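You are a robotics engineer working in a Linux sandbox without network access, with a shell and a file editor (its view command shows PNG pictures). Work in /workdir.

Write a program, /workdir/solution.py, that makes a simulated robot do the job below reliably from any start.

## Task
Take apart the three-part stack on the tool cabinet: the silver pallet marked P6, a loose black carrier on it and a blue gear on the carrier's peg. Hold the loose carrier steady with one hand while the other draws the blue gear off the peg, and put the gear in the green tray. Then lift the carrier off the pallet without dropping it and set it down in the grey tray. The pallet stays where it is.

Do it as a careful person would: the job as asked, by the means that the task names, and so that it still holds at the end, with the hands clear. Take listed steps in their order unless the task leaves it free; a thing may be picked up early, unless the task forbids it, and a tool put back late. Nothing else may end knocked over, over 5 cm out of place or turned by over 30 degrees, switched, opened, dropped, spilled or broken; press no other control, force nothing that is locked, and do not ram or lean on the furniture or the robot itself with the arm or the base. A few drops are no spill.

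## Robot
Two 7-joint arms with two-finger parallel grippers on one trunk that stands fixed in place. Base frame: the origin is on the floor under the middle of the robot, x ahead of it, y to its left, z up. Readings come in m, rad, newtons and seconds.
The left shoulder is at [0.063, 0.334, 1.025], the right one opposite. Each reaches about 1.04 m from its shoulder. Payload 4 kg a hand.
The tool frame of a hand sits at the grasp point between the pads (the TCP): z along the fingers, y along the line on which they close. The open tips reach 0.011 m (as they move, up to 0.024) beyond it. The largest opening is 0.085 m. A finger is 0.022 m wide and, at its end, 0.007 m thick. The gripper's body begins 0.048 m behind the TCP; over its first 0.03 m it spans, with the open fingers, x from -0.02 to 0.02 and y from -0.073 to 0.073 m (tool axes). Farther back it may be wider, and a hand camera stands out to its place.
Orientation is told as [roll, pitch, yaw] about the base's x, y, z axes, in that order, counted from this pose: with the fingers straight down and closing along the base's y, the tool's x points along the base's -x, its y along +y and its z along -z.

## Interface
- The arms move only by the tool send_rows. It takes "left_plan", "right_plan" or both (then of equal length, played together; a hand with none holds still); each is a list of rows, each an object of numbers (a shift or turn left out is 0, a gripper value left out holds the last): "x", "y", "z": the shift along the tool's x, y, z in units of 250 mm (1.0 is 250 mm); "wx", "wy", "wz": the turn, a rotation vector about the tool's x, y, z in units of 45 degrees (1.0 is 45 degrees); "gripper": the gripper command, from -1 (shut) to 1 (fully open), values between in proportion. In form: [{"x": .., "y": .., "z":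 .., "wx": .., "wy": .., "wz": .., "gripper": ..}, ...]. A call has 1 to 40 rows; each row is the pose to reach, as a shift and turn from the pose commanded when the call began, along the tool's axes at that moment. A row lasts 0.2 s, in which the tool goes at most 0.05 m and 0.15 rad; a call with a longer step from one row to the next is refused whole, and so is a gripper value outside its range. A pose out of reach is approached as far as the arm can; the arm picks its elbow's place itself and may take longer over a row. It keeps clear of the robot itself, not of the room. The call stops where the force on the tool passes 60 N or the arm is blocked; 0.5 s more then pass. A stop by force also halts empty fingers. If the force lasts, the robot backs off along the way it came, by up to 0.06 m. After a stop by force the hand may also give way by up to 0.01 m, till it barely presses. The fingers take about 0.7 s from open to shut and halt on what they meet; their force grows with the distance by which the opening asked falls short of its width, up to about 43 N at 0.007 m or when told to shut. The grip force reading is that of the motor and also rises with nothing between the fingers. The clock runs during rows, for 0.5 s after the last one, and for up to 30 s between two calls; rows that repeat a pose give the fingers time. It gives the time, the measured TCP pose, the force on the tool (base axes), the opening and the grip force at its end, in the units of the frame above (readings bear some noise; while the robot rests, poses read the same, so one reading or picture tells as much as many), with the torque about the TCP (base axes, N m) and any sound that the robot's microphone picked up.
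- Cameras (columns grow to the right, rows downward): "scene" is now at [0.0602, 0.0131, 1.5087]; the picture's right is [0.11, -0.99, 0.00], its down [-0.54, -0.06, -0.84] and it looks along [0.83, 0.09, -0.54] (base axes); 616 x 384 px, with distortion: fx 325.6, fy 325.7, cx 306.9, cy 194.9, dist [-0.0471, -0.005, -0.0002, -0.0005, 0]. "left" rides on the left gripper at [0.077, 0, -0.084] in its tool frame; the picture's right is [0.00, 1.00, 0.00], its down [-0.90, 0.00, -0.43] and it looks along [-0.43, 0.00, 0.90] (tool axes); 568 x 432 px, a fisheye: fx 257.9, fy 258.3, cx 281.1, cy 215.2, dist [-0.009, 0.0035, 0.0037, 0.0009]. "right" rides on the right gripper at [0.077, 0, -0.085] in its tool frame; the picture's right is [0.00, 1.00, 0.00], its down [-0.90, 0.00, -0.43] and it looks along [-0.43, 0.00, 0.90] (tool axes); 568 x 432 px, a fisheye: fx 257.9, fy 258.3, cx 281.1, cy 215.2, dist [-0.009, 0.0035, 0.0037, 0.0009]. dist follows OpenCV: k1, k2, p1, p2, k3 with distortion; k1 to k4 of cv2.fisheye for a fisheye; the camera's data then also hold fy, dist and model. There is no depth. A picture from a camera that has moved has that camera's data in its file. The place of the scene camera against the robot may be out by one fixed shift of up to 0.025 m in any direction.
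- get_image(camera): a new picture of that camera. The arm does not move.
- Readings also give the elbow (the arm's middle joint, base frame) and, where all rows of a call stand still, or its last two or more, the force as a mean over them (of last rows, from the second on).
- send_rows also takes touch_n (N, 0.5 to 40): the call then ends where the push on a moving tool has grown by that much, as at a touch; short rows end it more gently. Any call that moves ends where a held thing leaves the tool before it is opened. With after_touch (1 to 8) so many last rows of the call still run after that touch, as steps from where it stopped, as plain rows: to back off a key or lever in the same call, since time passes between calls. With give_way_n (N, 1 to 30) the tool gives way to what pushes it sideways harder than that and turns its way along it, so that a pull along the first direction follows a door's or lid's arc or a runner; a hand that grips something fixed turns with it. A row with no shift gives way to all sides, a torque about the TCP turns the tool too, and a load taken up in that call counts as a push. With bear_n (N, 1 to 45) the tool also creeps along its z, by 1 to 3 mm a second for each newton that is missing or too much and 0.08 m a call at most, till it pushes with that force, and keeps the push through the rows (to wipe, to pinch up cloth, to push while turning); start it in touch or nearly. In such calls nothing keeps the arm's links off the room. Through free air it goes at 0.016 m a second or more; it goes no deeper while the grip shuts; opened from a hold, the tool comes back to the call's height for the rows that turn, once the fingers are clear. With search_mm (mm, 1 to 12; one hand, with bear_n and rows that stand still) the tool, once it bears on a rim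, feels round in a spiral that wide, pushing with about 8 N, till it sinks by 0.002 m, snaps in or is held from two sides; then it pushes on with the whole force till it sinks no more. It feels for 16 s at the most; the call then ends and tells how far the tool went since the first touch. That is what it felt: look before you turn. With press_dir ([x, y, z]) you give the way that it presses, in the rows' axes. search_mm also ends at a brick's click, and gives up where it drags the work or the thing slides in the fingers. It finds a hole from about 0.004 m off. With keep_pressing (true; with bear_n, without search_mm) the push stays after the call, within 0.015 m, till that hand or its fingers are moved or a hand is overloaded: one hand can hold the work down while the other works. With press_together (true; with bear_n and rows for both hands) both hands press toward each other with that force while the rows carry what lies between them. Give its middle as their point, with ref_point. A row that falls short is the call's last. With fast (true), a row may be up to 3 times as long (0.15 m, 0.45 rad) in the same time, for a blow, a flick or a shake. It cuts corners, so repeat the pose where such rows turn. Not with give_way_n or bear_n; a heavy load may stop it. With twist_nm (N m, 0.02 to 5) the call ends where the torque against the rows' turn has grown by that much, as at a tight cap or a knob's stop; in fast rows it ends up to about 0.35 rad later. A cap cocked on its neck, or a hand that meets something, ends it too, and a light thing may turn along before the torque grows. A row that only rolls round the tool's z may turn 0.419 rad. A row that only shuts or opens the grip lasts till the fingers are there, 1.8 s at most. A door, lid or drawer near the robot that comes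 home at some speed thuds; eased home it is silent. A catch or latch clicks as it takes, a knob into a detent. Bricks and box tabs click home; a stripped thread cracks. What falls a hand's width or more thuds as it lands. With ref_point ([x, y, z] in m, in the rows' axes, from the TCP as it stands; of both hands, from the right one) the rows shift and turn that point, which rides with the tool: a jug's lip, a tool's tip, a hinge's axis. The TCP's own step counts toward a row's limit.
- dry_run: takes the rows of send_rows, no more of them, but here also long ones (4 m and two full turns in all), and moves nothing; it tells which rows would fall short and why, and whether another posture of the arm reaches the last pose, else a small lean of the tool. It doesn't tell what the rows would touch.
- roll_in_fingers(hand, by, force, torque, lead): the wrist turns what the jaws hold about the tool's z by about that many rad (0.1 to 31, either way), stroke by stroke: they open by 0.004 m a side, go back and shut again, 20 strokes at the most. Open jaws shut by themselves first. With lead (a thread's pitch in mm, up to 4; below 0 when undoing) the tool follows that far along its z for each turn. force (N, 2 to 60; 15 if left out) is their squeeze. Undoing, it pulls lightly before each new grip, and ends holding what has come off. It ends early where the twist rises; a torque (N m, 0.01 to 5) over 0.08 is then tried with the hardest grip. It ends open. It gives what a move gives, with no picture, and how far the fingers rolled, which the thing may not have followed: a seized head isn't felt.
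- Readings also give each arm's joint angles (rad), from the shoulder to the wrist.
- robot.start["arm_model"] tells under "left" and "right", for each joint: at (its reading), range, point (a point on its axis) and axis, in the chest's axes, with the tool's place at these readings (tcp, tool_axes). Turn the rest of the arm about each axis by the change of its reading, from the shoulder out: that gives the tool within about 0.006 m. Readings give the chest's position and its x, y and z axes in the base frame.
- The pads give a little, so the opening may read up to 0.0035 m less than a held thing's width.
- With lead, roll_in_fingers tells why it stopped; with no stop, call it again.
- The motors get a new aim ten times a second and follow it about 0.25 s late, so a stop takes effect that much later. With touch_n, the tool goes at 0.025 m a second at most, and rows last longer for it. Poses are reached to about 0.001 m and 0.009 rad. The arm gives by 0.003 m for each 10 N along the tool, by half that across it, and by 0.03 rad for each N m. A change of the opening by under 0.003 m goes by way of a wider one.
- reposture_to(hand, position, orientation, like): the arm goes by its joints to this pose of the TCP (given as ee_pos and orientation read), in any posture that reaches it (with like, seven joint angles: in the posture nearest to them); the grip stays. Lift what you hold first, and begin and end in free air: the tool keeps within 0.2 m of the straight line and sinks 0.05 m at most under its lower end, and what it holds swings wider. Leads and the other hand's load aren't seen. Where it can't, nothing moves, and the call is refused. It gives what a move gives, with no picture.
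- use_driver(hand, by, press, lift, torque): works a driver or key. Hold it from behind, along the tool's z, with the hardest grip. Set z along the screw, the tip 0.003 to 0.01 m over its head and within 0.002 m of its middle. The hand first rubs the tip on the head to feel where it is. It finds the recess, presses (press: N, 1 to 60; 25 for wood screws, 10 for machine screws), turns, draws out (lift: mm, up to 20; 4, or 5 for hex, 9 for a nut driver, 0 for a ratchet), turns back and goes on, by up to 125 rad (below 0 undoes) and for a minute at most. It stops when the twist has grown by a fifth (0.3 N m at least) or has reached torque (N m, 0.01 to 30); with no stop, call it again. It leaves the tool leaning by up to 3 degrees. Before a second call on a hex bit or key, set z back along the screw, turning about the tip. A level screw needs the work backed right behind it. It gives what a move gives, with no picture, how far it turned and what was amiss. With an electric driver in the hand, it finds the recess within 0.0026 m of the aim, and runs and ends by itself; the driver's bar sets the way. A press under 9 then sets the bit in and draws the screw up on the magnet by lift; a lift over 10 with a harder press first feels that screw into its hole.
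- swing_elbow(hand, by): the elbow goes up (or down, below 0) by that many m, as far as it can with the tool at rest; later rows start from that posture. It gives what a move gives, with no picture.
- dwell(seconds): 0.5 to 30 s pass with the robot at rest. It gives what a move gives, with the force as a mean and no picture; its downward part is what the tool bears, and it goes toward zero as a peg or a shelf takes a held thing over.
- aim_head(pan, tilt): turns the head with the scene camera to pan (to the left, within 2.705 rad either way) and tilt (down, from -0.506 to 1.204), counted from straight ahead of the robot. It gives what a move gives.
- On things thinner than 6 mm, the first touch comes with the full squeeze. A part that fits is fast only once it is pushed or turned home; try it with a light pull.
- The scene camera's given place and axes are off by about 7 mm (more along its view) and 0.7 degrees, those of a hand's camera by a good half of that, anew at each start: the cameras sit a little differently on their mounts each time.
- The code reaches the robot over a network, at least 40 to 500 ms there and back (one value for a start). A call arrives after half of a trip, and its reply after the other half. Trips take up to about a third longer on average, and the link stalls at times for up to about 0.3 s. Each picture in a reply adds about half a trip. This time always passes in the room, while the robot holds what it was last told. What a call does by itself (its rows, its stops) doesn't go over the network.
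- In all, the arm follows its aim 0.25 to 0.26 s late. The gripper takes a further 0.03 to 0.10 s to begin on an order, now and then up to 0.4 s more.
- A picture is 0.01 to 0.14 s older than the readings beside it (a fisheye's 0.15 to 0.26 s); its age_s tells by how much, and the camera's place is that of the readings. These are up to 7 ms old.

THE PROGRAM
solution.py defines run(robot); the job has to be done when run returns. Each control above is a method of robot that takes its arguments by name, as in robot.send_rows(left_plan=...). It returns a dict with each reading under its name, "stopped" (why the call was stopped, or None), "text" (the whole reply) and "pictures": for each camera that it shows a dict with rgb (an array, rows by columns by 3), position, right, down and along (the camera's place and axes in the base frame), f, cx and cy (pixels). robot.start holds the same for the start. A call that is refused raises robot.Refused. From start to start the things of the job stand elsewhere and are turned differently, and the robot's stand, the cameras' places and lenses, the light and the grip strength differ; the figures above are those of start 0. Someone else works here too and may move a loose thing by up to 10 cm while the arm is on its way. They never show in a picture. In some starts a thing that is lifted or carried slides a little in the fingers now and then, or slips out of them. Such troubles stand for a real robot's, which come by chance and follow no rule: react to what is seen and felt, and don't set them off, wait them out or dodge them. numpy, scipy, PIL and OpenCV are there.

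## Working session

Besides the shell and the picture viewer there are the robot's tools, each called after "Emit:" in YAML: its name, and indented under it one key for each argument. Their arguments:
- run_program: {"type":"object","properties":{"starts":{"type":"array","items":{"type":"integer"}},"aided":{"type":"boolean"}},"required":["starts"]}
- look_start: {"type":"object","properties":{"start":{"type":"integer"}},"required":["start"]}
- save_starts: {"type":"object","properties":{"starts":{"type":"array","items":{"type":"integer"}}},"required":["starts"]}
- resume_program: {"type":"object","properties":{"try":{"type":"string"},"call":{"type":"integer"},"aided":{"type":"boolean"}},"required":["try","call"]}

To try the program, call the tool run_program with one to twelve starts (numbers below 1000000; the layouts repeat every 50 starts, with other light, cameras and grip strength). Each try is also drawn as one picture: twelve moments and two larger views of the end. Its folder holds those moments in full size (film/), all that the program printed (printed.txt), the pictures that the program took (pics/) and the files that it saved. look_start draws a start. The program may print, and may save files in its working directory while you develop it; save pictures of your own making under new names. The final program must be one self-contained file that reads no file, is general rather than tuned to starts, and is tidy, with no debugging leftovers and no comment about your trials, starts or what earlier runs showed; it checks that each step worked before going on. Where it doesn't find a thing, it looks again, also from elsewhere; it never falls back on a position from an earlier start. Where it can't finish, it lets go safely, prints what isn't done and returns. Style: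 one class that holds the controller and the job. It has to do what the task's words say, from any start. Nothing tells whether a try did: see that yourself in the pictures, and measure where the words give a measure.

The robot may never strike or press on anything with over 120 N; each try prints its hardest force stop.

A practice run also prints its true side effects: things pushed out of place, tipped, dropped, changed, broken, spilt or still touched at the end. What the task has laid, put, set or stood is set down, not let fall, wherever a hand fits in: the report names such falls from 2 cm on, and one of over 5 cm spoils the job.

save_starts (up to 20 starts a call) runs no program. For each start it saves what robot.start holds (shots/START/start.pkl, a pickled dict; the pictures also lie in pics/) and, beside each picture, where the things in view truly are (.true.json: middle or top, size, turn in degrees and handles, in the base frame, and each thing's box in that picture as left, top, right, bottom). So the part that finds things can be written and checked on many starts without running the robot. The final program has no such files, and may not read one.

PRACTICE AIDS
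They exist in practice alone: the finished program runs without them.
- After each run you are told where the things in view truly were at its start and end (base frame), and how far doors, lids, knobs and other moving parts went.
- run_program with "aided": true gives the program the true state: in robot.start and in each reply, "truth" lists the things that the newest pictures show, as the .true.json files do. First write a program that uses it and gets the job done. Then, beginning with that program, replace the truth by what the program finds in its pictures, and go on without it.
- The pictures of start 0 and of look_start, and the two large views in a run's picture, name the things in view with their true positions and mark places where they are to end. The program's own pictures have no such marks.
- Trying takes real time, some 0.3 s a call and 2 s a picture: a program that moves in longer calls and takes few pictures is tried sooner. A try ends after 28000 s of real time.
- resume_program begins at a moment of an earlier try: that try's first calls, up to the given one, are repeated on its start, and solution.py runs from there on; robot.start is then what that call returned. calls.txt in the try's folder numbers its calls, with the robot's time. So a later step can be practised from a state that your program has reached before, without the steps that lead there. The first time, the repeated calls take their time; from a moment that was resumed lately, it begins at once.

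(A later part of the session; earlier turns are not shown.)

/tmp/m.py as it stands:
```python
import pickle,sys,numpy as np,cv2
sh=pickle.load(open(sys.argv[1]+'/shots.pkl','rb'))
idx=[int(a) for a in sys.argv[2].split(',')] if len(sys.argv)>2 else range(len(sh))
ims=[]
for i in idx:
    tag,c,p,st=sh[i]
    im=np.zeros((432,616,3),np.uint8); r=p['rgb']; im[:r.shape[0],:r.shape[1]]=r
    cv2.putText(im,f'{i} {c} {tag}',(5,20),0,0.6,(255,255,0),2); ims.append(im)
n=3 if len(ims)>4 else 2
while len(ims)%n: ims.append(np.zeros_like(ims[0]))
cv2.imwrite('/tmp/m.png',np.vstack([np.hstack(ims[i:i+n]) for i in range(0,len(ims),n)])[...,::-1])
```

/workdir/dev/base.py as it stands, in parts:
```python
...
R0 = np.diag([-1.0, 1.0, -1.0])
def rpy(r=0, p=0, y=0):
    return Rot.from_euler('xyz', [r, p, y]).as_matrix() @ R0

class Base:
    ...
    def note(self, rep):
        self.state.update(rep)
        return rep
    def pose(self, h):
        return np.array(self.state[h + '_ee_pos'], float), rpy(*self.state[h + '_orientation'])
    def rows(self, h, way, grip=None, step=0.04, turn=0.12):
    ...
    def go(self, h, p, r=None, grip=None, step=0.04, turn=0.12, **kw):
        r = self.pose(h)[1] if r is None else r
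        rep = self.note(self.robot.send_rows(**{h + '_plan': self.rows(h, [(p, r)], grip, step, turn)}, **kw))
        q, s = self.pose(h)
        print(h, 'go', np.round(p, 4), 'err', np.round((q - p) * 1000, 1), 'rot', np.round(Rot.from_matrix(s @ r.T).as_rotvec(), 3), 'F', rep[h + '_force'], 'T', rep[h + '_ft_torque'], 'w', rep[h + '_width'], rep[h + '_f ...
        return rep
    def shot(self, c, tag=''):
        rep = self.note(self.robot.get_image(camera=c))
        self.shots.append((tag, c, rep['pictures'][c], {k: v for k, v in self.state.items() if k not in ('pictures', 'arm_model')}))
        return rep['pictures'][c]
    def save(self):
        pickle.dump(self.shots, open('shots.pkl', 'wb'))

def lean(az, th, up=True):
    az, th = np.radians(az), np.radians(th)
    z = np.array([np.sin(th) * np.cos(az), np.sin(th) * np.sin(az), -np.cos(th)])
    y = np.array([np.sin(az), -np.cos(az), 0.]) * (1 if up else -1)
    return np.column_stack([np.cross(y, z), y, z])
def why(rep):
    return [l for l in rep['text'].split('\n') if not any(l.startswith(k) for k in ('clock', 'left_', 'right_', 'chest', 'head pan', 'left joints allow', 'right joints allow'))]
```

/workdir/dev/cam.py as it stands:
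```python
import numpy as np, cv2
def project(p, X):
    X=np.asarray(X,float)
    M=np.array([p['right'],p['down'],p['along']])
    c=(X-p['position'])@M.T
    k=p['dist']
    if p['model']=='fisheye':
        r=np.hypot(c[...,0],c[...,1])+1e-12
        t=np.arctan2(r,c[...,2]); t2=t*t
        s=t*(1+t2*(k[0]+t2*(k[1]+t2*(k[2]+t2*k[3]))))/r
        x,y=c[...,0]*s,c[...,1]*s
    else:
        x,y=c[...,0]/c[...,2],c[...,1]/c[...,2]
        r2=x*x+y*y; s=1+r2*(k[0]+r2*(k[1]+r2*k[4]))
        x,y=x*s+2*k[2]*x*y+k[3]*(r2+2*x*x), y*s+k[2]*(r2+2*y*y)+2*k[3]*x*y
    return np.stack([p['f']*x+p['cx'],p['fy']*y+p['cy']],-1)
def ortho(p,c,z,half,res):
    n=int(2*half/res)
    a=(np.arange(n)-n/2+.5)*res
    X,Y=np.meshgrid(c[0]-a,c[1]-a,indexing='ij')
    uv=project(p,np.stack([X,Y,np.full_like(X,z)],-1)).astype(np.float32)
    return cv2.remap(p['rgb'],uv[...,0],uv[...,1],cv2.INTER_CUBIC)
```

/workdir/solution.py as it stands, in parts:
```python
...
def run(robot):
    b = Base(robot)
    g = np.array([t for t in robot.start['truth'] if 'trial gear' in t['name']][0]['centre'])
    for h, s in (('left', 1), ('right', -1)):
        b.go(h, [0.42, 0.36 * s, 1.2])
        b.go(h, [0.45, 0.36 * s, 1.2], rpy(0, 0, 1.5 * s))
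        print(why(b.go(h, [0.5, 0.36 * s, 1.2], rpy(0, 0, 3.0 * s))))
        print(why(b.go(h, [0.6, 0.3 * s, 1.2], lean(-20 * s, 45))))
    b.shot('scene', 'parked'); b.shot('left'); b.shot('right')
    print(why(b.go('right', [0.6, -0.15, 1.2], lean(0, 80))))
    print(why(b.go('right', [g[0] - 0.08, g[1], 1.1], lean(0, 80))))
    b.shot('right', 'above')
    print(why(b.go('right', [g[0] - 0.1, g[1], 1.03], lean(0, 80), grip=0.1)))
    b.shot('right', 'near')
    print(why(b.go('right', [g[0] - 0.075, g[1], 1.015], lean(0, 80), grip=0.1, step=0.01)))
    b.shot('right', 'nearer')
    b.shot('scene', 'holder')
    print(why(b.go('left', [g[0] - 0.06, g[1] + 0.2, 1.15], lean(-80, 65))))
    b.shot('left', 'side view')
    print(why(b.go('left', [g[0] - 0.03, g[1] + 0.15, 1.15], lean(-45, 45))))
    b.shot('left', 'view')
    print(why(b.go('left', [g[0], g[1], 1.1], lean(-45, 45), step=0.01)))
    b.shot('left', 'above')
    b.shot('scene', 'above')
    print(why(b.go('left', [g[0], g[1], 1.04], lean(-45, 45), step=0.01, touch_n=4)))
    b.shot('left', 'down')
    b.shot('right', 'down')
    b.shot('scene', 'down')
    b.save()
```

View /tmp/m.png

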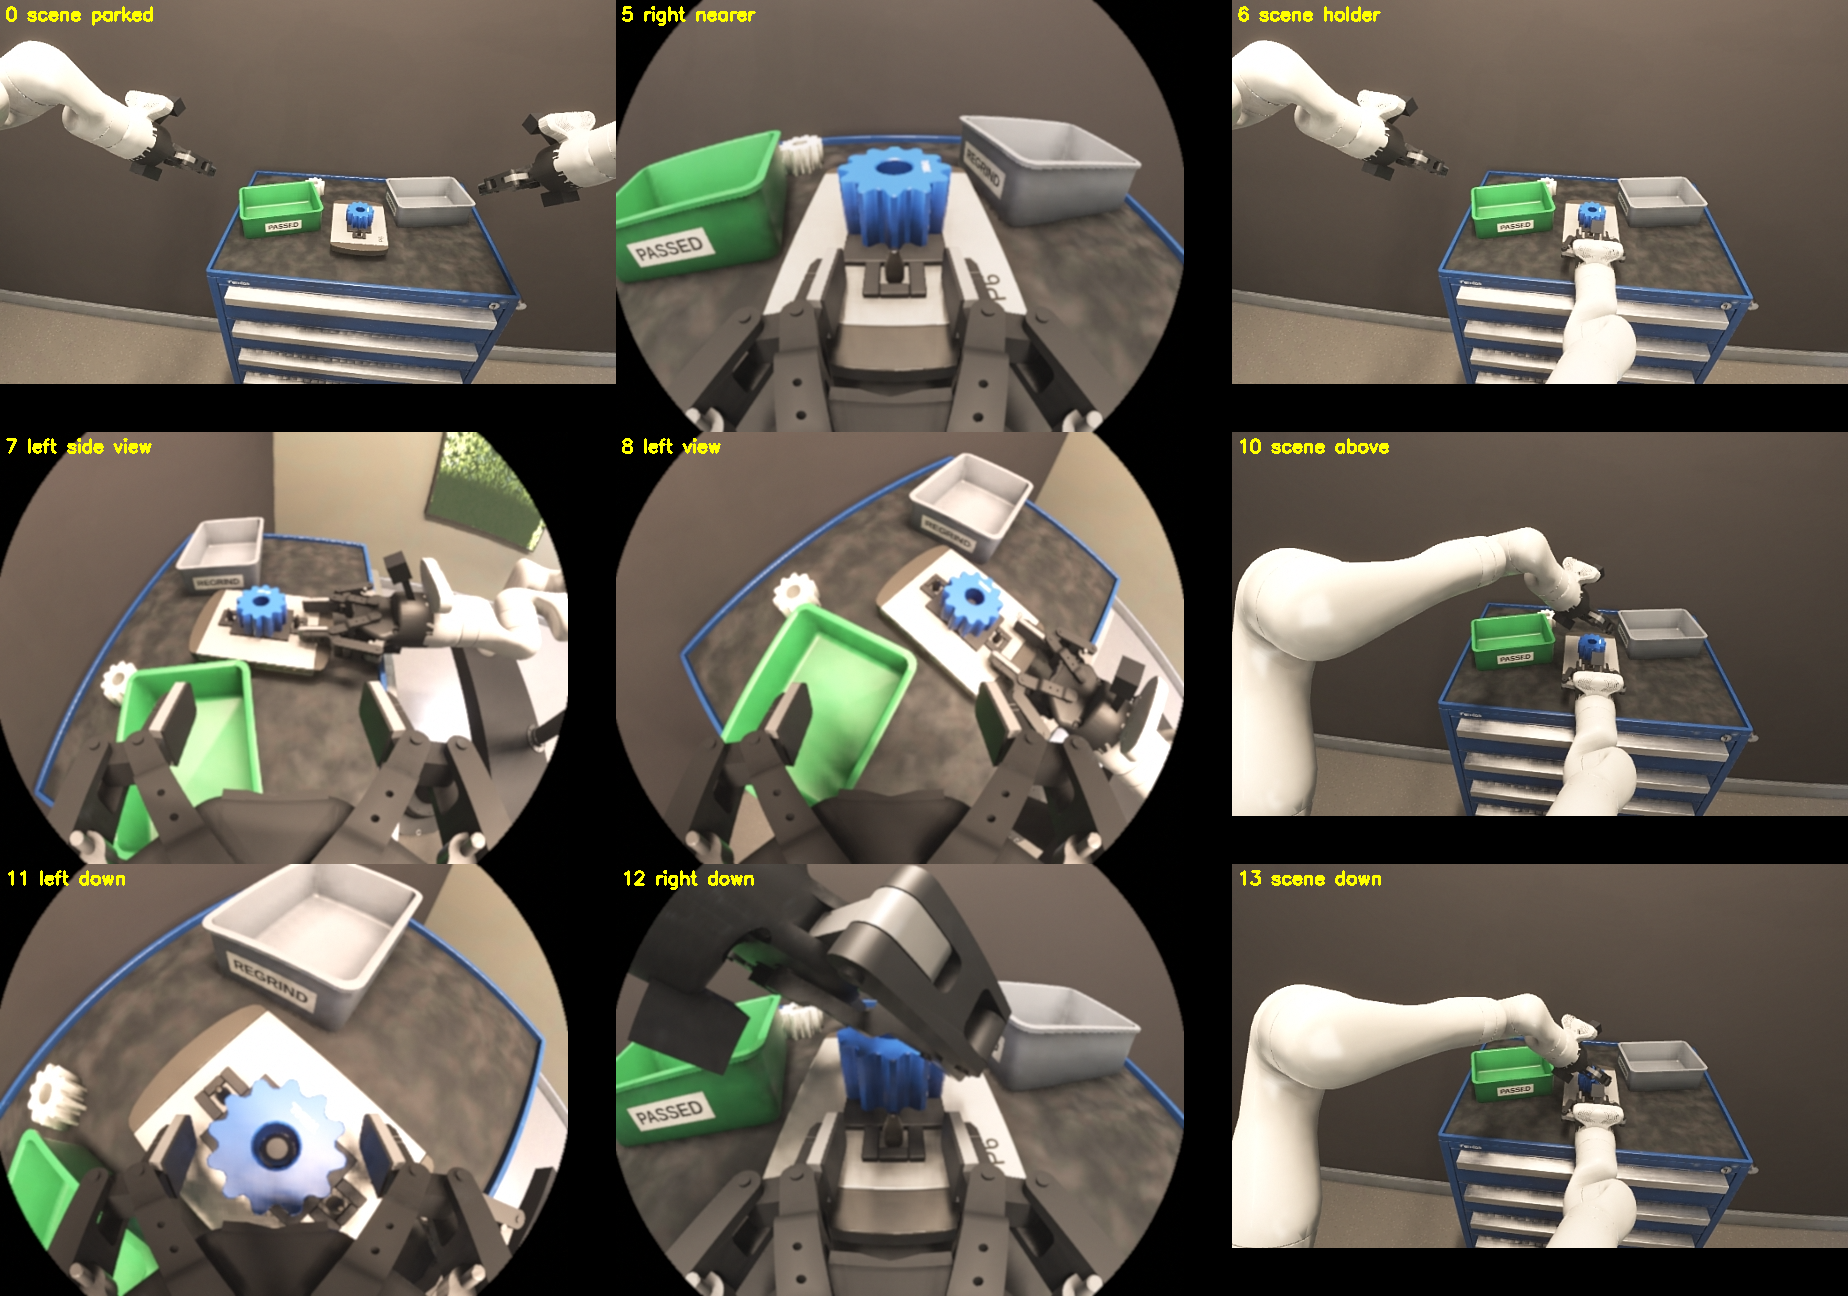

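```bash
cd /workdir; cat > /tmp/o.py <<'E'
import sys; sys.path.insert(0,'/workdir/dev')
from cam import *; from base import rpy; import pickle
sh=pickle.load(open('/workdir/runs/005_start0/shots.pkl','rb'))
def side(i,h,yoff=0):
    tag,c,p,st=sh[i]
    P=np.array(st[h+'_ee_pos']); R=rpy(*st[h+'_orientation'])
    print(i,h,'cam in tool',R.T@(p['position']-P))
    res=0.0004
    zz,xx=np.meshgrid(np.arange(0.04,-0.26,-res),np.arange(0.12,-0.1,-res))
    X=P+np.stack([xx,np.full_like(xx,yoff),zz],-1)@R.T
    uv=project(p,X).astype(np.float32)
    im=cv2.remap(p['rgb'],uv[...,0],uv[...,1],cv2.INTER_CUBIC)
    im=(255*(im/255.)**0.55).astype(np.uint8)
    for k in range(0,800,50):
        cv2.line(im,(k,0),(k,8),(255,0,0)); cv2.line(im,(0,k),(8,k),(255,0,0))
        cv2.putText(im,'%d'%(40-k*0.4),(k,20),0,0.4,(255,0,0)); cv2.putText(im,'%d'%(120-k*0.4),(10,k),0,0.4,(255,0,0))
    cv2.line(im,(0,300),(750,300),(255,255,0))
    return im[:550,:750]
cv2.imwrite('/tmp/m.png',np.vstack([np.hstack([side(0,'left'),side(0,'right')]),np.hstack([side(7,'right'),side(12,'left')])])[...,::-1])
E
python3 /tmp/o.py
```

```text
0 left cam in tool [-0.06906542  0.4508263  -0.50806876]
0 right cam in tool [-0.06481083 -0.47719724 -0.50320739]
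7 right cam in tool [ 0.23533387 -0.24459853 -0.03313831]
12 left cam in tool [-0.02532968  0.10129202 -0.11899455]
```

View /tmp/m.png

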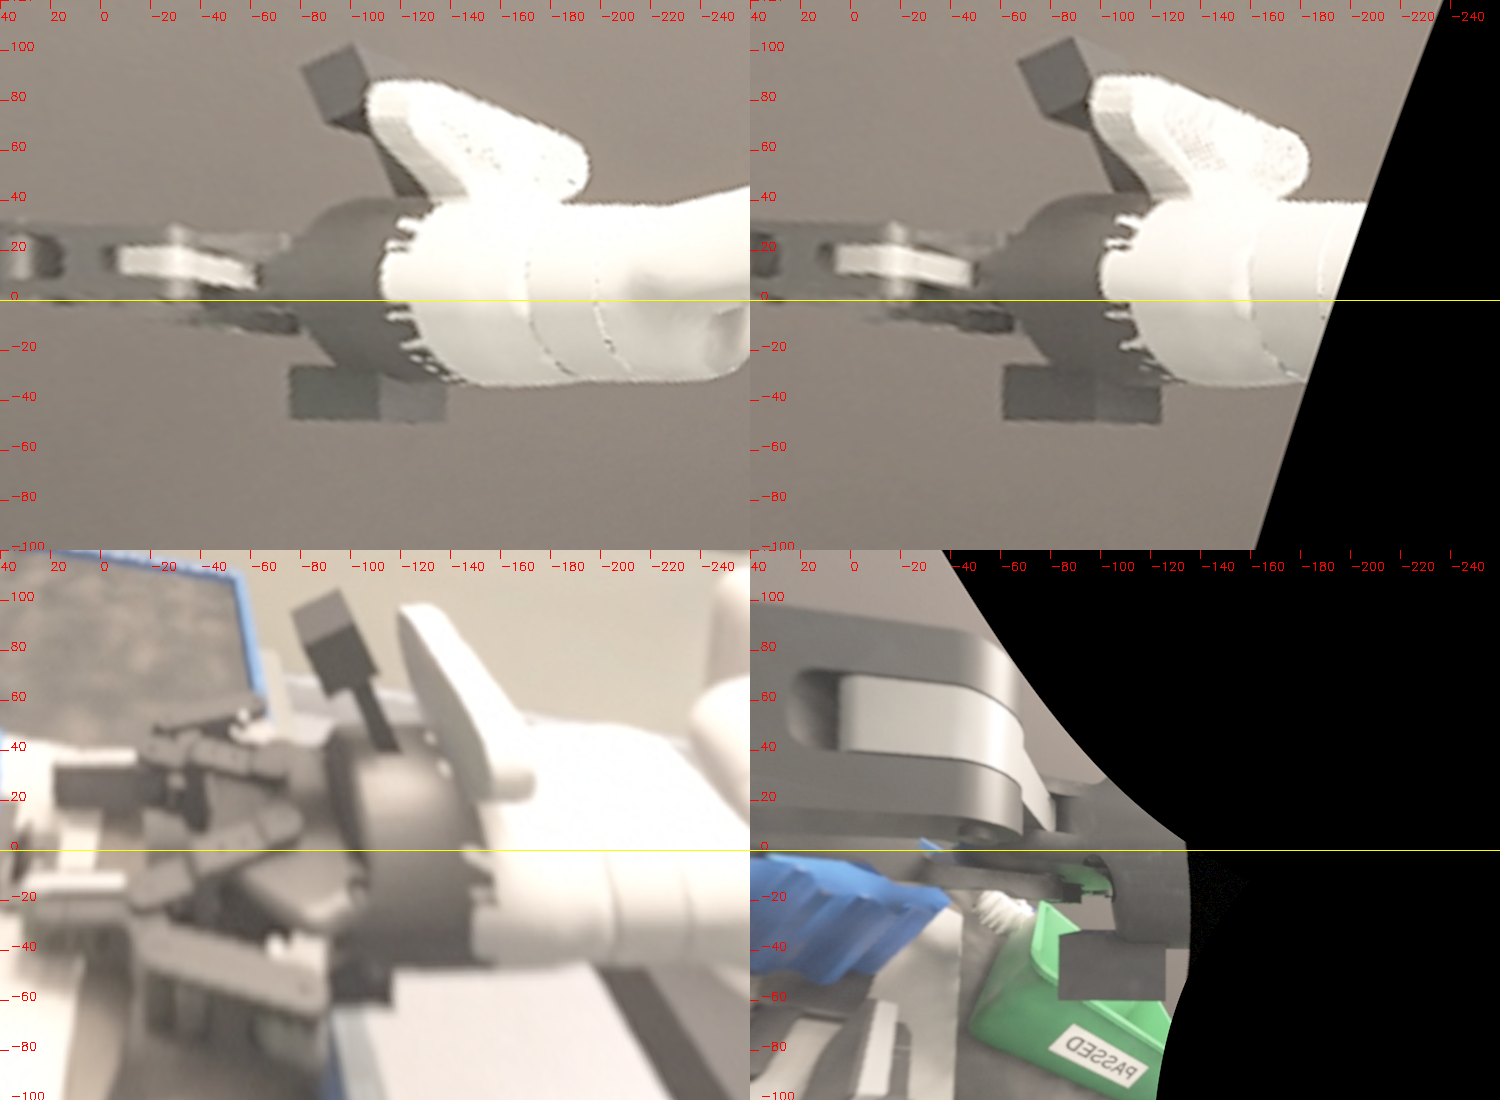

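```bash
cd /workdir; cat > dev/hand.py <<'E'
import numpy as np
def tip_reach(w):
    return np.sqrt(0.0575**2-(w/2-0.0057)**2)-0.033
def hand_points(w,step=0.004):
    tip=tip_reach(w); h=w/2
    def prism(half,poly):
        poly=np.array(poly); edge=[]
        for a,b in zip(poly,np.roll(poly,-1,0)):
            edge.append(np.linspace(a,b,int(np.linalg.norm(b-a)/step)+2)[:-1])
        edge=np.vstack(edge)
        xs=np.linspace(-half,half,int(2*half/step)+2)
        return np.array([[x,*e] for x in xs for e in edge])
    k=(0.085-w)/0.085
    finger=np.vstack([prism(0.011,[(h,tip),(h+0.007,tip),(h+0.009,tip-0.0375),(h,tip-0.0375)]),
        prism(0.014,[(h+0.007,tip-0.028),(h+0.031,tip-0.048),(0.069-0.007*k,-0.09+0.024*k),(0.035,-0.092),(h+0.005,tip-0.05)]),
        prism(0.02,[(h+0.003,tip-0.039),(h+0.014,tip-0.042),(0.02,-0.08),(0.007,-0.075)])])
    a=np.linspace(0,2*np.pi,48,endpoint=False)
    wrist=np.array([[0.038*np.cos(t),0.038*np.sin(t),z] for t in a for z in np.arange(-0.1,-0.26,-step)])
    return np.vstack([finger,finger*[1,-1,1],wrist,
        prism(0.03,[(-0.02,-0.063),(0.02,-0.063),(0.043,-0.078),(0.043,-0.1),(-0.043,-0.1),(-0.043,-0.078)]),
        prism(0.013,[(-0.013,-0.087),(0.013,-0.087),(0.013,-0.125),(-0.013,-0.125)])+[-0.043,0,0],
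        prism(0.016,[(-0.013,-0.08),(0.013,-0.08),(0.013,-0.112),(-0.013,-0.112)])+[0.083,0,0],
        prism(0.018,[(-0.047,-0.14),(0.047,-0.14),(0.047,-0.17),(-0.047,-0.17)])+[0.057,0,0]])
E
cat > /tmp/k.py <<'E'
import sys; sys.path.insert(0,'/workdir/dev')
from hand import *; from base import lean
from scipy.spatial import cKDTree
for th in (68,72,76,80):
    R=lean(0,th); p=np.array([-0.046,0,0.9975])-R@[-0.011,0,tip_reach(0.03)]
    H=hand_points(0.03)@R.T+p; T=cKDTree(H)
    print('holder',th,p.round(4),'lowest',H[:,2].min().round(4))
    for az in (-30,-45,-52,-60):
        s=''
        for t2 in (25,30,35,40,45,50):
            R2=lean(az,t2); p2=np.array([0,0,1.035])
            G=np.vstack([hand_points(0.085),hand_points(0.066)])@R2.T+p2
            d=T.query(G)[0]; i=d.argmin()
            d2=min(T.query(G+[0,0,z])[0].min() for z in (0.02,0.04,0.06))
            s+=f'  {t2}:{d[i]*1000:.0f}/{d2*1000:.0f}'
        print('   az',az,s)
E
python3 /tmp/k.py
cat > /tmp/o.py <<'E'
import sys; sys.path.insert(0,'/workdir/dev')
from cam import *; from base import rpy; import pickle
sh=pickle.load(open('/workdir/runs/005_start0/shots.pkl','rb'))
ims=[]
for i in (7,8):
    im=ortho(sh[i][2],(0.76,-0.05),0.96,0.42,0.001)
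    for k in range(0,840,20):
        cv2.line(im,(k,0),(k,12 if k%100 else 25),(255,0,0)); cv2.line(im,(0,k),(12 if k%100 else 25,k),(255,0,0))
    ims.append(im)
cv2.imwrite('/tmp/m.png',np.hstack(ims)[...,::-1])
E
python3 /tmp/o.py
```

```text
holder 68 [-0.0639  0.      1.0166] lowest 0.9973
   az -30   25:16/20  30:11/16  35:5/9  40:2/6  45:2/3  50:5/1
   az -45   25:6/18  30:7/14  35:8/8  40:8/5  45:6/4  50:4/1
   az -52   25:3/17  30:3/13  35:4/8  40:5/6  45:5/6  50:3/2
   az -60   25:2/16  30:1/14  35:1/12  40:1/12  45:1/11  50:2/11
holder 72 [-0.0652  0.      1.0153] lowest 0.9889
   az -30   25:17/26  30:17/25  35:14/19  40:9/14  45:7/9  50:7/7
   az -45   25:7/19  30:8/20  35:9/19  40:9/14  45:9/11  50:7/10
   az -52   25:3/17  30:4/18  35:5/18  40:5/14  45:6/13  50:6/12
   az -60   25:2/16  30:2/16  35:1/17  40:2/17  45:2/18  50:2/19
holder 76 [-0.0664  0.      1.0139] lowest 0.9806
   az -30   25:18/27  30:18/28  35:18/29  40:17/23  45:12/17  50:11/13
   az -45   25:8/19  30:9/20  35:9/21  40:10/23  45:10/19  50:10/17
   az -52   25:3/17  30:4/18  35:5/19  40:6/20  45:7/21  50:7/20
   az -60   25:2/16  30:1/16  35:0/17  40:1/17  45:2/18  50:3/19
holder 80 [-0.0675  0.      1.0125] lowest 0.9724
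   az -30   25:19/28  30:19/29  35:18/30  40:17/32  45:16/26  50:14/20
   az -45   25:9/20  30:10/21  35:10/22  40:11/24  45:11/25  50:11/25
   az -52   25:4/18  30:5/18  35:6/19  40:7/20  45:7/22  50:7/23
   az -60   25:1/16  30:1/17  35:2/17  40:2/18  45:3/19  50:3/20
```

View /tmp/m.png

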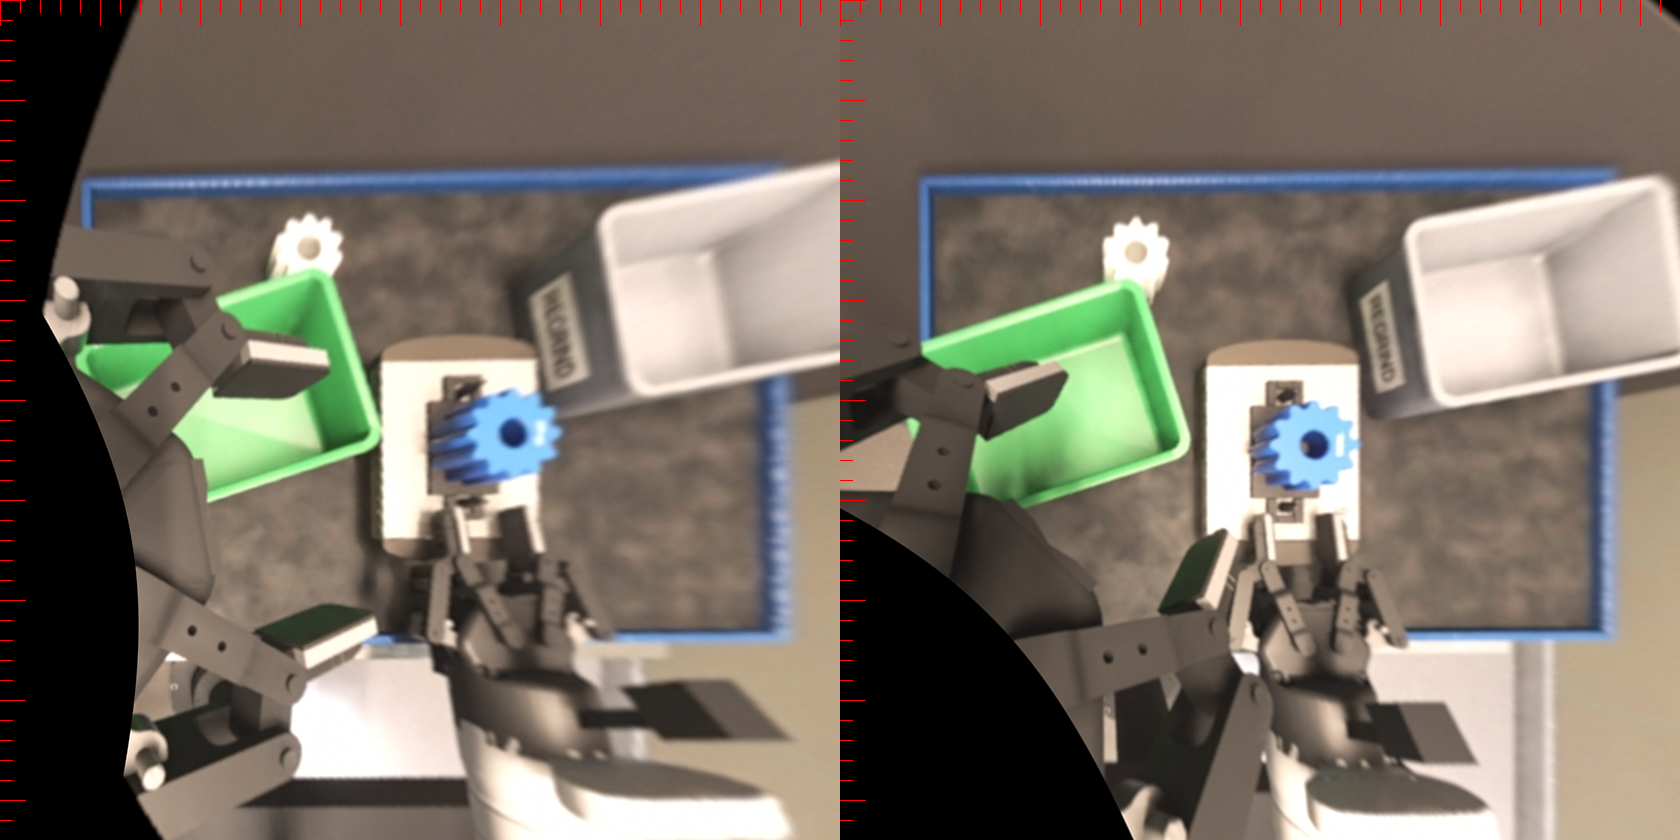

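```bash
cd /workdir; cat > dev/e3.py <<'E'
def tip_reach(w):
    return np.sqrt(0.0575**2-(w/2-0.0057)**2)-0.033
def gr(w): return w / 0.0425 - 1
def run(robot):
    b = Base(robot)
    def truth(rep, n):
        return [(t['centre'], t['yaw'], t['tilt']) for t in rep.get('truth', []) if n in t['name']]
    g = np.array(truth(robot.start, 'trial gear')[0][0]); g[2] = 0
    for h, s in (('left', 1), ('right', -1)):
        rep = b.note(robot.reposture_to(hand=h, position=[0.55, 0.33 * s, 1.2], orientation=list(Rot.from_matrix(lean(-20 * s, 45) @ R0).as_euler('xyz')), like=[0, 0.3, -0.2, 1.4, -0.3, 0.8, 0.3]))
        print(rep['clock'], rep[h + '_joint angles'], rep[h + '_elbow'], why(rep))
    def hold(h, w, n=5, **kw):
        rep = b.note(robot.send_rows(**{h + '_plan': [dict(gripper=w)] * n}, **kw))
        print('grip', h, rep[h + '_ee_pos'], rep[h + '_force'], rep[h + '_ft_torque'], rep[h + '_width'], rep[h + '_finger_force'], why(rep))
    R = lean(0, 76)
    p = g + [-0.048, 0, 0.997] - R @ [-0.011, 0, tip_reach(0.03)]
    b.go('right', p + [-0.03, -0.05, 0.12], R, grip=gr(0.046))
    b.go('right', p + [0, 0, 0.03], R)
    b.go('right', p + [0, 0, 0.008], R, step=0.01)
    b.shot('right', 'pre')
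    print(why(b.go('right', p + [0, 0, -0.004], R, step=0.002, touch_n=3)))
    q = b.pose('right')[0]
    b.go('right', [p[0], p[1], q[2] + 0.0012], R)
    hold('right', -1)
    b.shot('right', 'held')
    R2 = lean(-45, 42)
    p2 = g + [0, 0, 1.035]
    b.go('left', p2 + [-0.03, 0.08, 0.12], R2)
    b.go('left', p2 + [0, 0, 0.05], R2)
    b.shot('left', 'pre')
    print(why(b.go('left', p2, R2, step=0.005, touch_n=4)))
    hold('left', -1)
    b.shot('left', 'gripped'); b.shot('right', 'gripped')
    for dz in (0.002, 0.004, 0.007, 0.01, 0.014, 0.018, 0.024, 0.035):
        rep = b.go('left', p2 + [0, 0, dz], R2, step=0.002)
        print('   right', rep['right_force'], rep['right_ft_torque'], rep['right_ee_pos'], why(rep))
    b.shot('right', 'off')
    print(truth(b.state, 'carrier'), truth(b.state, 'trial'))
    b.go('left', p2 + [-0.02, 0.06, 0.07], R2)
    b.go('left', p2 + [0, 0.2, 0.08], lean(-10, 30))
    b.shot('left', 'carry'); b.shot('right', 'peg'); b.shot('scene')
    hold('right', gr(0.05))
    b.go('right', p + [-0.01, 0, 0.04], R)
    R3 = lean(20, 35)
    p3 = g + [0, 0, 1.0045] - R3 @ [-0.011, 0, tip_reach(0.02)]
    b.go('right', p3 + [0, 0, 0.05], R3)
    b.shot('right', 'above peg')
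    b.go('right', p3, R3, step=0.005, touch_n=4)
    hold('right', -1)
    b.shot('right', 'peg held')
    for dz in (0.005, 0.015, 0.03, 0.06):
        rep = b.go('right', p3 + [0, 0, dz], R3, step=0.005)
    b.shot('right', 'lifted')
    print(truth(b.state, 'carrier'), truth(b.state, 'pallet'))
    b.save()
E
cat dev/base.py dev/e3.py > solution.py
```

```text
(no output)
```

Emit:
run_program:
  starts: [0]
  aided: true

```text
start 0: the program ran to its end; ended at 62 s after 43 calls; force stops 0; side effects: gear blue is still touched; carrier is still touched; picture: runs/006_start0/film.png
truly, at the start (base frame, m): gear carrier middle [0.717, -0.05, 1.01], turned 0.0 degrees; 12-tooth trial gear middle [0.717, -0.05, 1.02], turned 0.0 degrees; conveyor pallet middle [0.717, -0.05, 0.989], turned 0.0 degrees
truly, at the end (base frame, m): gear carrier middle [0.718, -0.049, 1.07], turned 0.0 degrees; 12-tooth trial gear middle [0.711, 0.153, 1.103], turned 36.0 degrees; good tray top [0.752, 0.159, 0.964], turned -73.0 degrees; regrind tray top [0.836, -0.24, 0.964], turned -170.0 degrees; conveyor pallet middle [0.717, -0.05, 0.989], turned 0.0 degrees; passed-parts tray middle [0.752, 0.159, 0.995], turned -73.0 degrees; 10-tooth gear middle [0.897, 0.08, 0.978], turned 0.0 degrees; top tool cabinet drawer middle [0.659, -0.05, 0.852], slid to 0.0 (shut 0.0, open 0.375); regrind tray middle [0.836, -0.24, 0.995], turned -170.0 degrees; second tool cabinet drawer middle [0.659, -0.05, 0.726], slid to 0.0 (shut 0.0, open 0.375)
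truly, parts that move: top tool cabinet drawer slides from 0 (shut) to 375 (open) mm: 0 at the start, 0 to 0 on the way, 0 at the end; second tool cabinet drawer slides from 0 (shut) to 375 (open) mm: 0 at the start, 0 to 0 on the way, 0 at the end; third tool cabinet drawer slides from 0 (shut) to 375 (open) mm: 0 at the start, 0 to 0 on the way, 0 at the end
go [ 0.717 -0.05   1.07 ] err [-0.2  0.5  1. ] rot [0.    0.002 0.003] F [0.3, -0.5, -0.6] T [0.0, 0.02, 0.02] w 0.0667 42.9 stop None j [0.403, 0.646, -0.047, 1.119, -0.318, 0.703, 0.522] t 43.8 []
   right [-0.5, -0.8, -0.1] [0.03, -0.01, -0.01] [0.6491, -0.0495, 1.0138] []
[([0.717, -0.05, 1.01], 0.0, 0)] [([0.716, -0.049, 1.057], 0.0, 0)]
left go [0.697 0.01  1.105] err [-0.5 -1.9 -2.2] rot [ 0.001 -0.003 -0.003] F [-0.3, 0.4, -0.2] T [-0.01, -0.03, 0.05] w 0.0667 42.7 stop None j [0.305, 0.527, -0.061, 1.223, -0.386, 0.747, 0.639] t 44.9 []
left go [0.717 0.15  1.115] err [-2.7  2.   2.1] rot [-0.001 -0.003 -0.002] F [0.3, -0.1, -0.3] T [-0.01, -0.01, 0.02] w 0.0667 43.3 stop None j [0.445, 0.524, 0.298, 1.075, -0.143, 1.035, -0.009] t 46.7 []
grip right [0.6491, -0.0497, 1.0138] [0.0, 0.2, 0.1] [0.0, 0.01, 0.03] 0.0499 0.0 []
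right go [ 0.6386 -0.05    1.0534] err [ 0.5  2.  -0. ] rot [-0.001  0.003 -0.001] F [-0.3, 0.4, -1.3] T [-0.01, -0.05, -0.05] w 0.0499 0.2 stop None j [-1.573, -1.271, -1.473, 1.963, -2.302, 0.456, 1.103] t 49.8 []
right go [ 0.7123 -0.0517  1.0807] err [-0.2  0.1 -0.2] rot [-0.002  0.006  0.006] F [0.5, 0.2, -0.2] T [-0.03, -0.02, -0.04] w 0.0499 0.1 stop None j [-2.199, -0.862, -1.754, 1.138, -1.175, 1.201, 0.576] t 52.0 []
right go [ 0.7123 -0.0517  1.0307] err [-0.4 -0.9 -0.2] rot [ 0.004 -0.006 -0.   ] F [-0.4, -0.3, -0.1] T [-0.01, -0.01, -0.01] w 0.0499 0.1 stop None j [-2.168, -0.902, -1.785, 1.272, -1.241, 1.087, 0.667] t 54.6 []
grip right [0.712, -0.0526, 1.031] [0.5, 0.1, 0.1] [0.02, 0.04, 0.02] 0.0181 43.2 []
right go [ 0.7123 -0.0517  1.0357] err [ 0.3 -0.1  0.1] rot [ 0.004 -0.006 -0.   ] F [0.8, -0.4, 0.0] T [-0.01, -0.02, -0.03] w 0.0181 42.9 stop None j [-2.169, -0.899, -1.78, 1.258, -1.234, 1.098, 0.654] t 57.6 []
right go [ 0.7123 -0.0517  1.0457] err [ 0.4 -0.6  0.6] rot [ 0.002  0.003 -0.001] F [-0.7, 0.6, -0.4] T [-0.02, 0.01, 0.01] w 0.0181 42.8 stop None j [-2.18, -0.892, -1.773, 1.225, -1.215, 1.129, 0.628] t 58.6 []
right go [ 0.7123 -0.0517  1.0607] err [ 0.2 -0.5 -0.7] rot [-0.007  0.003 -0.   ] F [-0.2, -0.1, -1.0] T [-0.03, 0.0, 0.01] w 0.0181 42.8 stop None j [-2.182, -0.883, -1.759, 1.189, -1.194, 1.157, 0.602] t 59.8 []
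right go [ 0.7123 -0.0517  1.0907] err [0.4 0.7 0.5] rot [ 0.001  0.004 -0.002] F [-0.2, -0.3, -0.9] T [0.04, 0.0, -0.01] w 0.0181 42.0 stop None j [-2.204, -0.857, -1.745, 1.112, -1.168, 1.218, 0.55] t 61.9 []
[([0.718, -0.049, 1.07], 0.0, 1)] [([0.717, -0.05, 0.989], 0.0, 0)]
```

```bash
cd /workdir; d=$(ls -d runs/*| tail -1); cut -c1-210 $d/printed.txt | sed 's/ j \[.*//' | head -32; python3 /tmp/m.py $d 1,2,3,5,6,7,9,10,11
```

```text
5.7 [-0.082, -0.051, 0.171, 1.705, -0.541, 0.876, 0.826] [0.0413, 0.3342, 1.4419] []
11.4 [-0.086, -0.049, 0.168, 1.702, -0.539, 0.878, 0.826] [0.0382, -0.3343, 1.4457] []
right go [ 0.6186 -0.1     1.1334] err [0.4 0.3 0.6] rot [-0.001 -0.004 -0.01 ] F [1.0, 0.3, -0.5] T [0.01, 0.02, -0.03] w 0.0463 0.0 stop None
right go [ 0.6486 -0.05    1.0434] err [ 0.3 -0.3 -0.8] rot [ 0.002 -0.002  0.005] F [0.5, -0.1, 0.2] T [-0.02, 0.0, 0.02] w 0.0463 0.0 stop None
right go [ 0.6486 -0.05    1.0214] err [-1.1 -0.1 -0.1] rot [0.002 0.    0.005] F [-0.3, -0.7, 0.1] T [0.0, -0.01, 0.0] w 0.0463 0.1 stop None
right go [ 0.6486 -0.05    1.0094] err [-0.5 -0.5  3.5] rot [ 0.001 -0.001 -0.001] F [0.2, -0.5, 0.7] T [-0.03, -0.03, 0.04] w 0.0463 0.0 stop stopped in row 6 (right hand): the force on the tool changed by as 
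["stopped in row 6 (right hand): the force on the tool changed by as much as was asked; the commanded pose now lies on the row's line, as far along as the tool got"]
right go [ 0.6486 -0.05    1.0141] err [ 0.5  0.8 -0.3] rot [ 0.002  0.001 -0.003] F [0.2, 0.2, 0.1] T [0.02, -0.02, 0.02] w 0.0463 0.1 stop None
grip right [0.649, -0.0494, 1.0138] [-0.3, 0.4, 0.2] [-0.02, -0.03, -0.01] 0.032 42.6 []
left go [0.687 0.03  1.155] err [ 0.8 -0.3 -1.1] rot [0.001 0.001 0.004] F [-0.8, 0.2, -0.4] T [-0.04, -0.01, -0.02] w 0.085 0.1 stop None
left go [ 0.717 -0.05   1.085] err [-1.8  1.6  1.4] rot [ 0.002 -0.002 -0.001] F [0.8, 0.5, -0.4] T [0.02, 0.0, 0.01] w 0.085 0.0 stop None
left go [ 0.717 -0.05   1.035] err [ 1.1 -0.5 -0.7] rot [0.002 0.    0.   ] F [0.0, -0.1, -0.1] T [-0.04, -0.01, -0.02] w 0.085 0.0 stop None
[]
grip left [0.718, -0.0504, 1.0346] [-0.5, -0.2, 0.4] [0.0, -0.02, 0.0] 0.0667 42.8 []
left go [ 0.717 -0.05   1.037] err [ 0.  -0.6 -1. ] rot [-0.007 -0.    -0.   ] F [0.2, 0.2, -0.3] T [0.03, 0.01, 0.01] w 0.0667 42.1 stop None
   right [-0.2, -0.3, -0.3] [0.0, 0.02, 0.0] [0.6491, -0.0495, 1.0138] []
left go [ 0.717 -0.05   1.039] err [ 0.1 -0.4  1.1] rot [ 0.002  0.    -0.001] F [-0.2, 0.1, 0.6] T [0.02, 0.01, 0.0] w 0.0667 42.8 stop None
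   right [0.2, 0.2, 0.1] [0.01, -0.02, -0.01] [0.6491, -0.0495, 1.0138] []
left go [ 0.717 -0.05   1.042] err [0.1 0.1 0.2] rot [ 0.002  0.    -0.001] F [1.2, -0.3, 0.2] T [0.06, 0.0, 0.0] w 0.0667 42.5 stop None
   right [0.5, -0.3, -0.2] [-0.03, 0.02, -0.03] [0.6491, -0.0495, 1.0138] []
left go [ 0.717 -0.05   1.045] err [-0.7 -0.2  0.2] rot [ 0.002  0.    -0.002] F [0.1, 0.2, 0.0] T [-0.03, 0.01, 0.05] w 0.0667 42.8 stop None
   right [0.4, 0.6, -0.2] [-0.01, -0.01, -0.02] [0.649, -0.0495, 1.0138] []
left go [ 0.717 -0.05   1.049] err [ 0.1  0.5 -0.1] rot [-0.006 -0.001 -0.002] F [-0.1, -0.5, -0.6] T [0.04, -0.01, 0.02] w 0.0667 42.9 stop None
   right [-0.3, -0.3, 0.7] [-0.06, 0.03, -0.05] [0.6491, -0.0495, 1.0138] []
left go [ 0.717 -0.05   1.053] err [ 0.1  0.1 -0.7] rot [ 0.001 -0.001  0.005] F [-0.6, -0.6, 0.5] T [0.04, 0.03, -0.01] w 0.0667 42.6 stop None
   right [0.4, 0.2, 0.1] [0.02, 0.01, -0.01] [0.6491, -0.0495, 1.0138] []
left go [ 0.717 -0.05   1.059] err [ 0.4 -0.7 -0.5] rot [ 0.     0.002 -0.005] F [1.1, 0.0, -0.5] T [0.03, 0.0, 0.02] w 0.0667 42.9 stop None
   right [0.2, -0.6, 0.2] [0.03, -0.04, 0.0] [0.6491, -0.0495, 1.0138] []
left go [ 0.717 -0.05   1.07 ] err [-0.2  0.5  1. ] rot [0.    0.002 0.003] F [0.3, -0.5, -0.6] T [0.0, 0.02, 0.02] w 0.0667 42.9 stop None
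   right [-0.5, -0.8, -0.1] [0.03, -0.01, -0.01] [0.6491, -0.0495, 1.0138] []
[([0.717, -0.05, 1.01], 0.0, 0)] [([0.716, -0.049, 1.057], 0.0, 0)]
left go [0.697 0.01  1.105] err [-0.5 -1.9 -2.2] rot [ 0.001 -0.003 -0.003] F [-0.3, 0.4, -0.2] T [-0.01, -0.03, 0.05] w 0.0667 42.7 stop None
```

View /tmp/m.png

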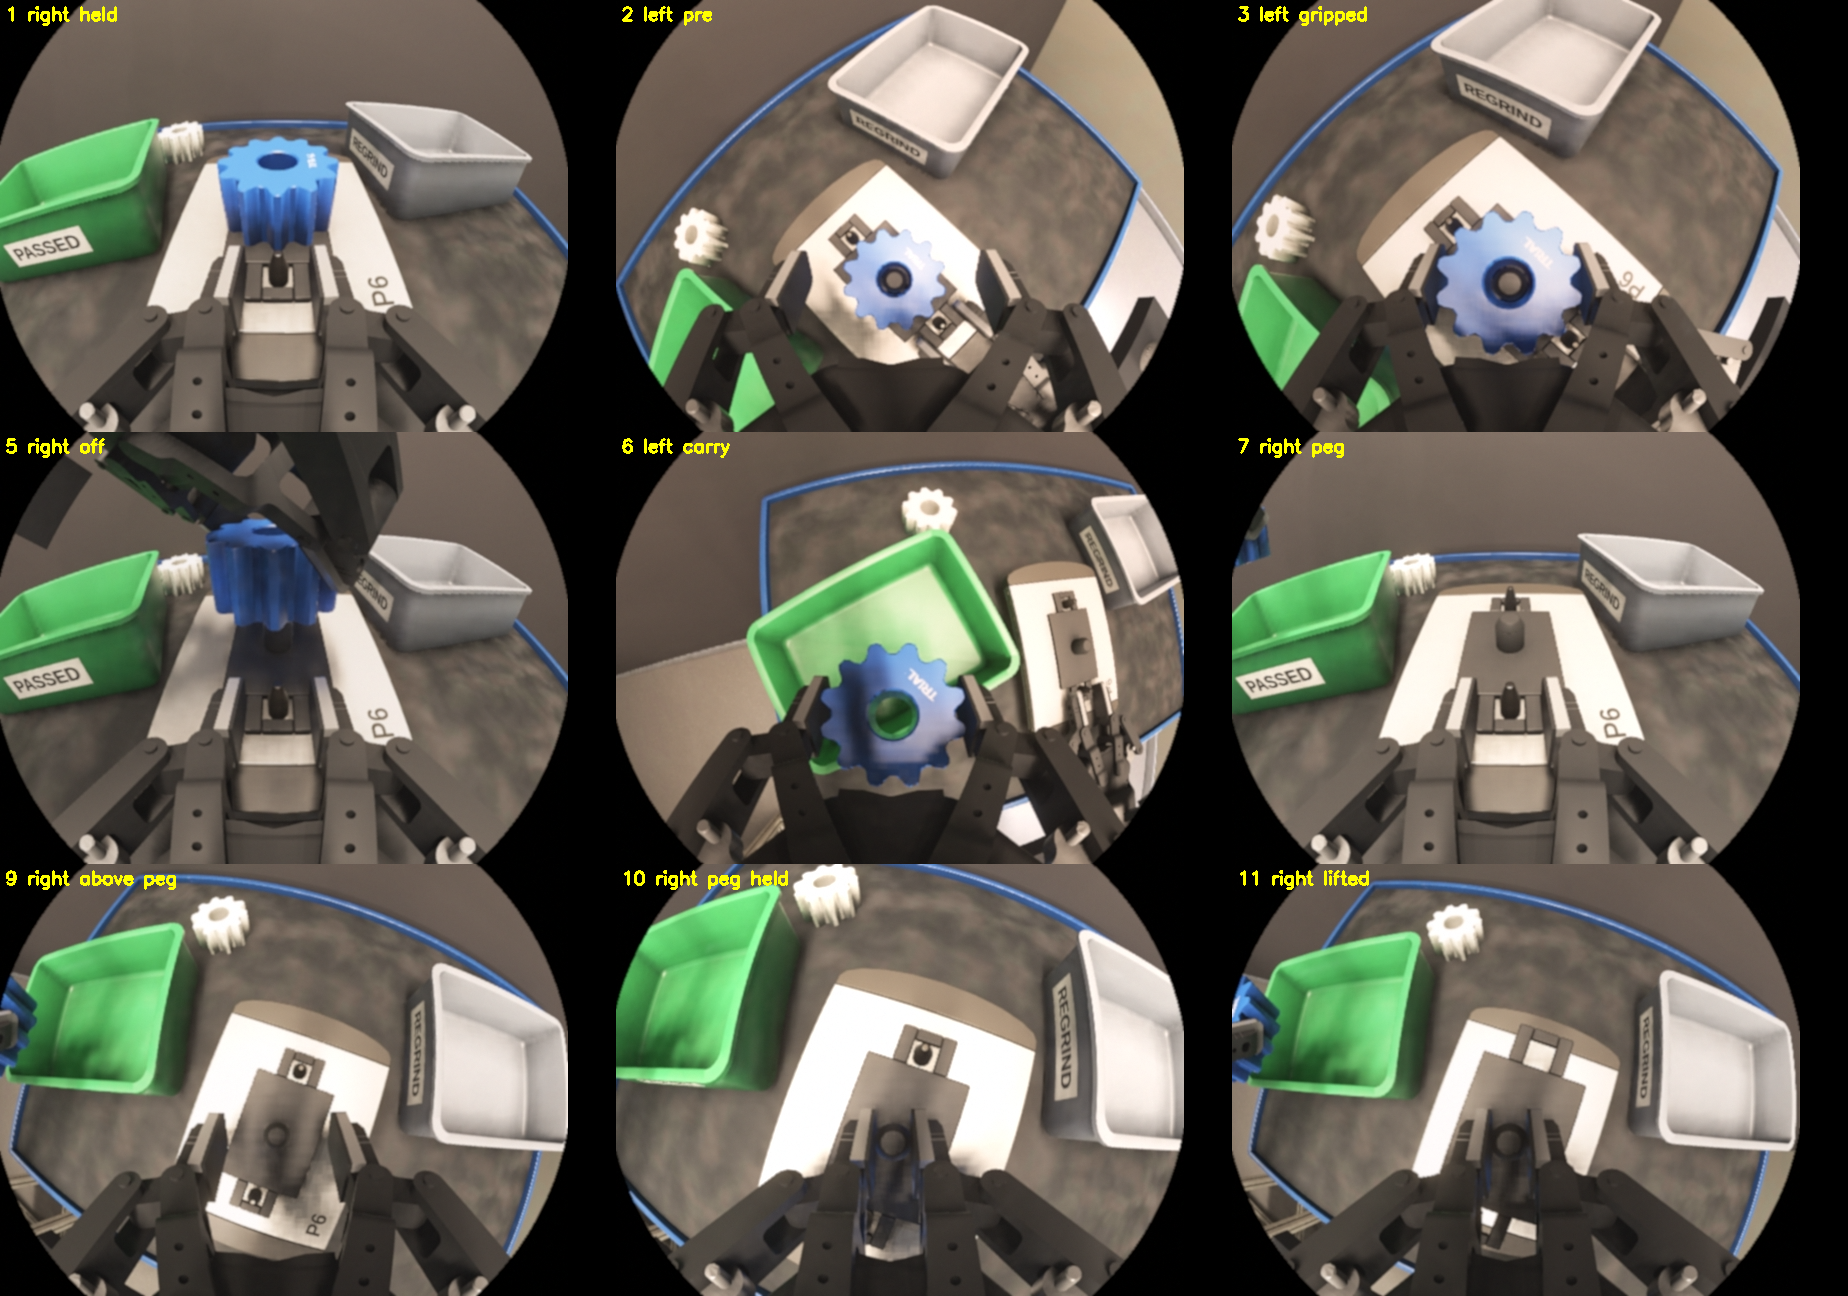

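```bash
cd /workdir; ls runs/006_start0/film; python3 -c "
import pickle
for t,c,p,s in pickle.load(open('runs/006_start0/shots.pkl','rb')): print(t,c,s['right_elbow'],s['right_joint angles'],s['left_elbow'])"
```

```text
00_0s.png
01_6s.png
02_11s.png
03_17s.png
04_22s.png
05_29s.png
06_41s.png
07_47s.png
08_47s.png
09_52s.png
10_58s.png
11_62s.png
pre right [0.0635, 0.084, 1.1039] [-1.606, -1.361, -1.492, 1.977, -2.423, 0.508, 1.131] [0.0414, 0.3349, 1.4474]
held right [0.0622, 0.0825, 1.0977] [-1.607, -1.381, -1.501, 1.969, -2.421, 0.492, 1.115] [0.0414, 0.3349, 1.4474]
pre left [0.0634, 0.0834, 1.0997] [-1.607, -1.381, -1.501, 1.97, -2.423, 0.494, 1.114] [0.2889, 0.2375, 1.3673]
gripped left [0.0634, 0.0834, 1.0997] [-1.607, -1.381, -1.501, 1.97, -2.421, 0.494, 1.114] [0.306, 0.2361, 1.3537]
gripped right [0.0634, 0.0834, 1.0997] [-1.607, -1.381, -1.501, 1.97, -2.421, 0.494, 1.114] [0.306, 0.2361, 1.3537]
off right [0.0634, 0.0834, 1.0997] [-1.607, -1.382, -1.501, 1.97, -2.421, 0.494, 1.114] [0.2959, 0.234, 1.3604]
carry left [0.0634, 0.0834, 1.0997] [-1.607, -1.382, -1.499, 1.97, -2.421, 0.494, 1.114] [0.2522, 0.2434, 1.3892]
peg right [0.0634, 0.0834, 1.0997] [-1.607, -1.382, -1.499, 1.97, -2.421, 0.494, 1.114] [0.2522, 0.2434, 1.3892]
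 scene [0.0634, 0.0834, 1.0997] [-1.607, -1.382, -1.499, 1.97, -2.421, 0.494, 1.114] [0.2522, 0.2434, 1.3892]
above peg right [0.2399, -0.0627, 1.2926] [-2.199, -0.862, -1.754, 1.138, -1.175, 1.201, 0.576] [0.2522, 0.2434, 1.3892]
peg held right [0.2369, -0.0454, 1.2812] [-2.168, -0.902, -1.784, 1.271, -1.241, 1.089, 0.665] [0.2522, 0.2434, 1.3892]
lifted right [0.2405, -0.0615, 1.2977] [-2.204, -0.857, -1.745, 1.112, -1.168, 1.218, 0.55] [0.2522, 0.2434, 1.3892]
```

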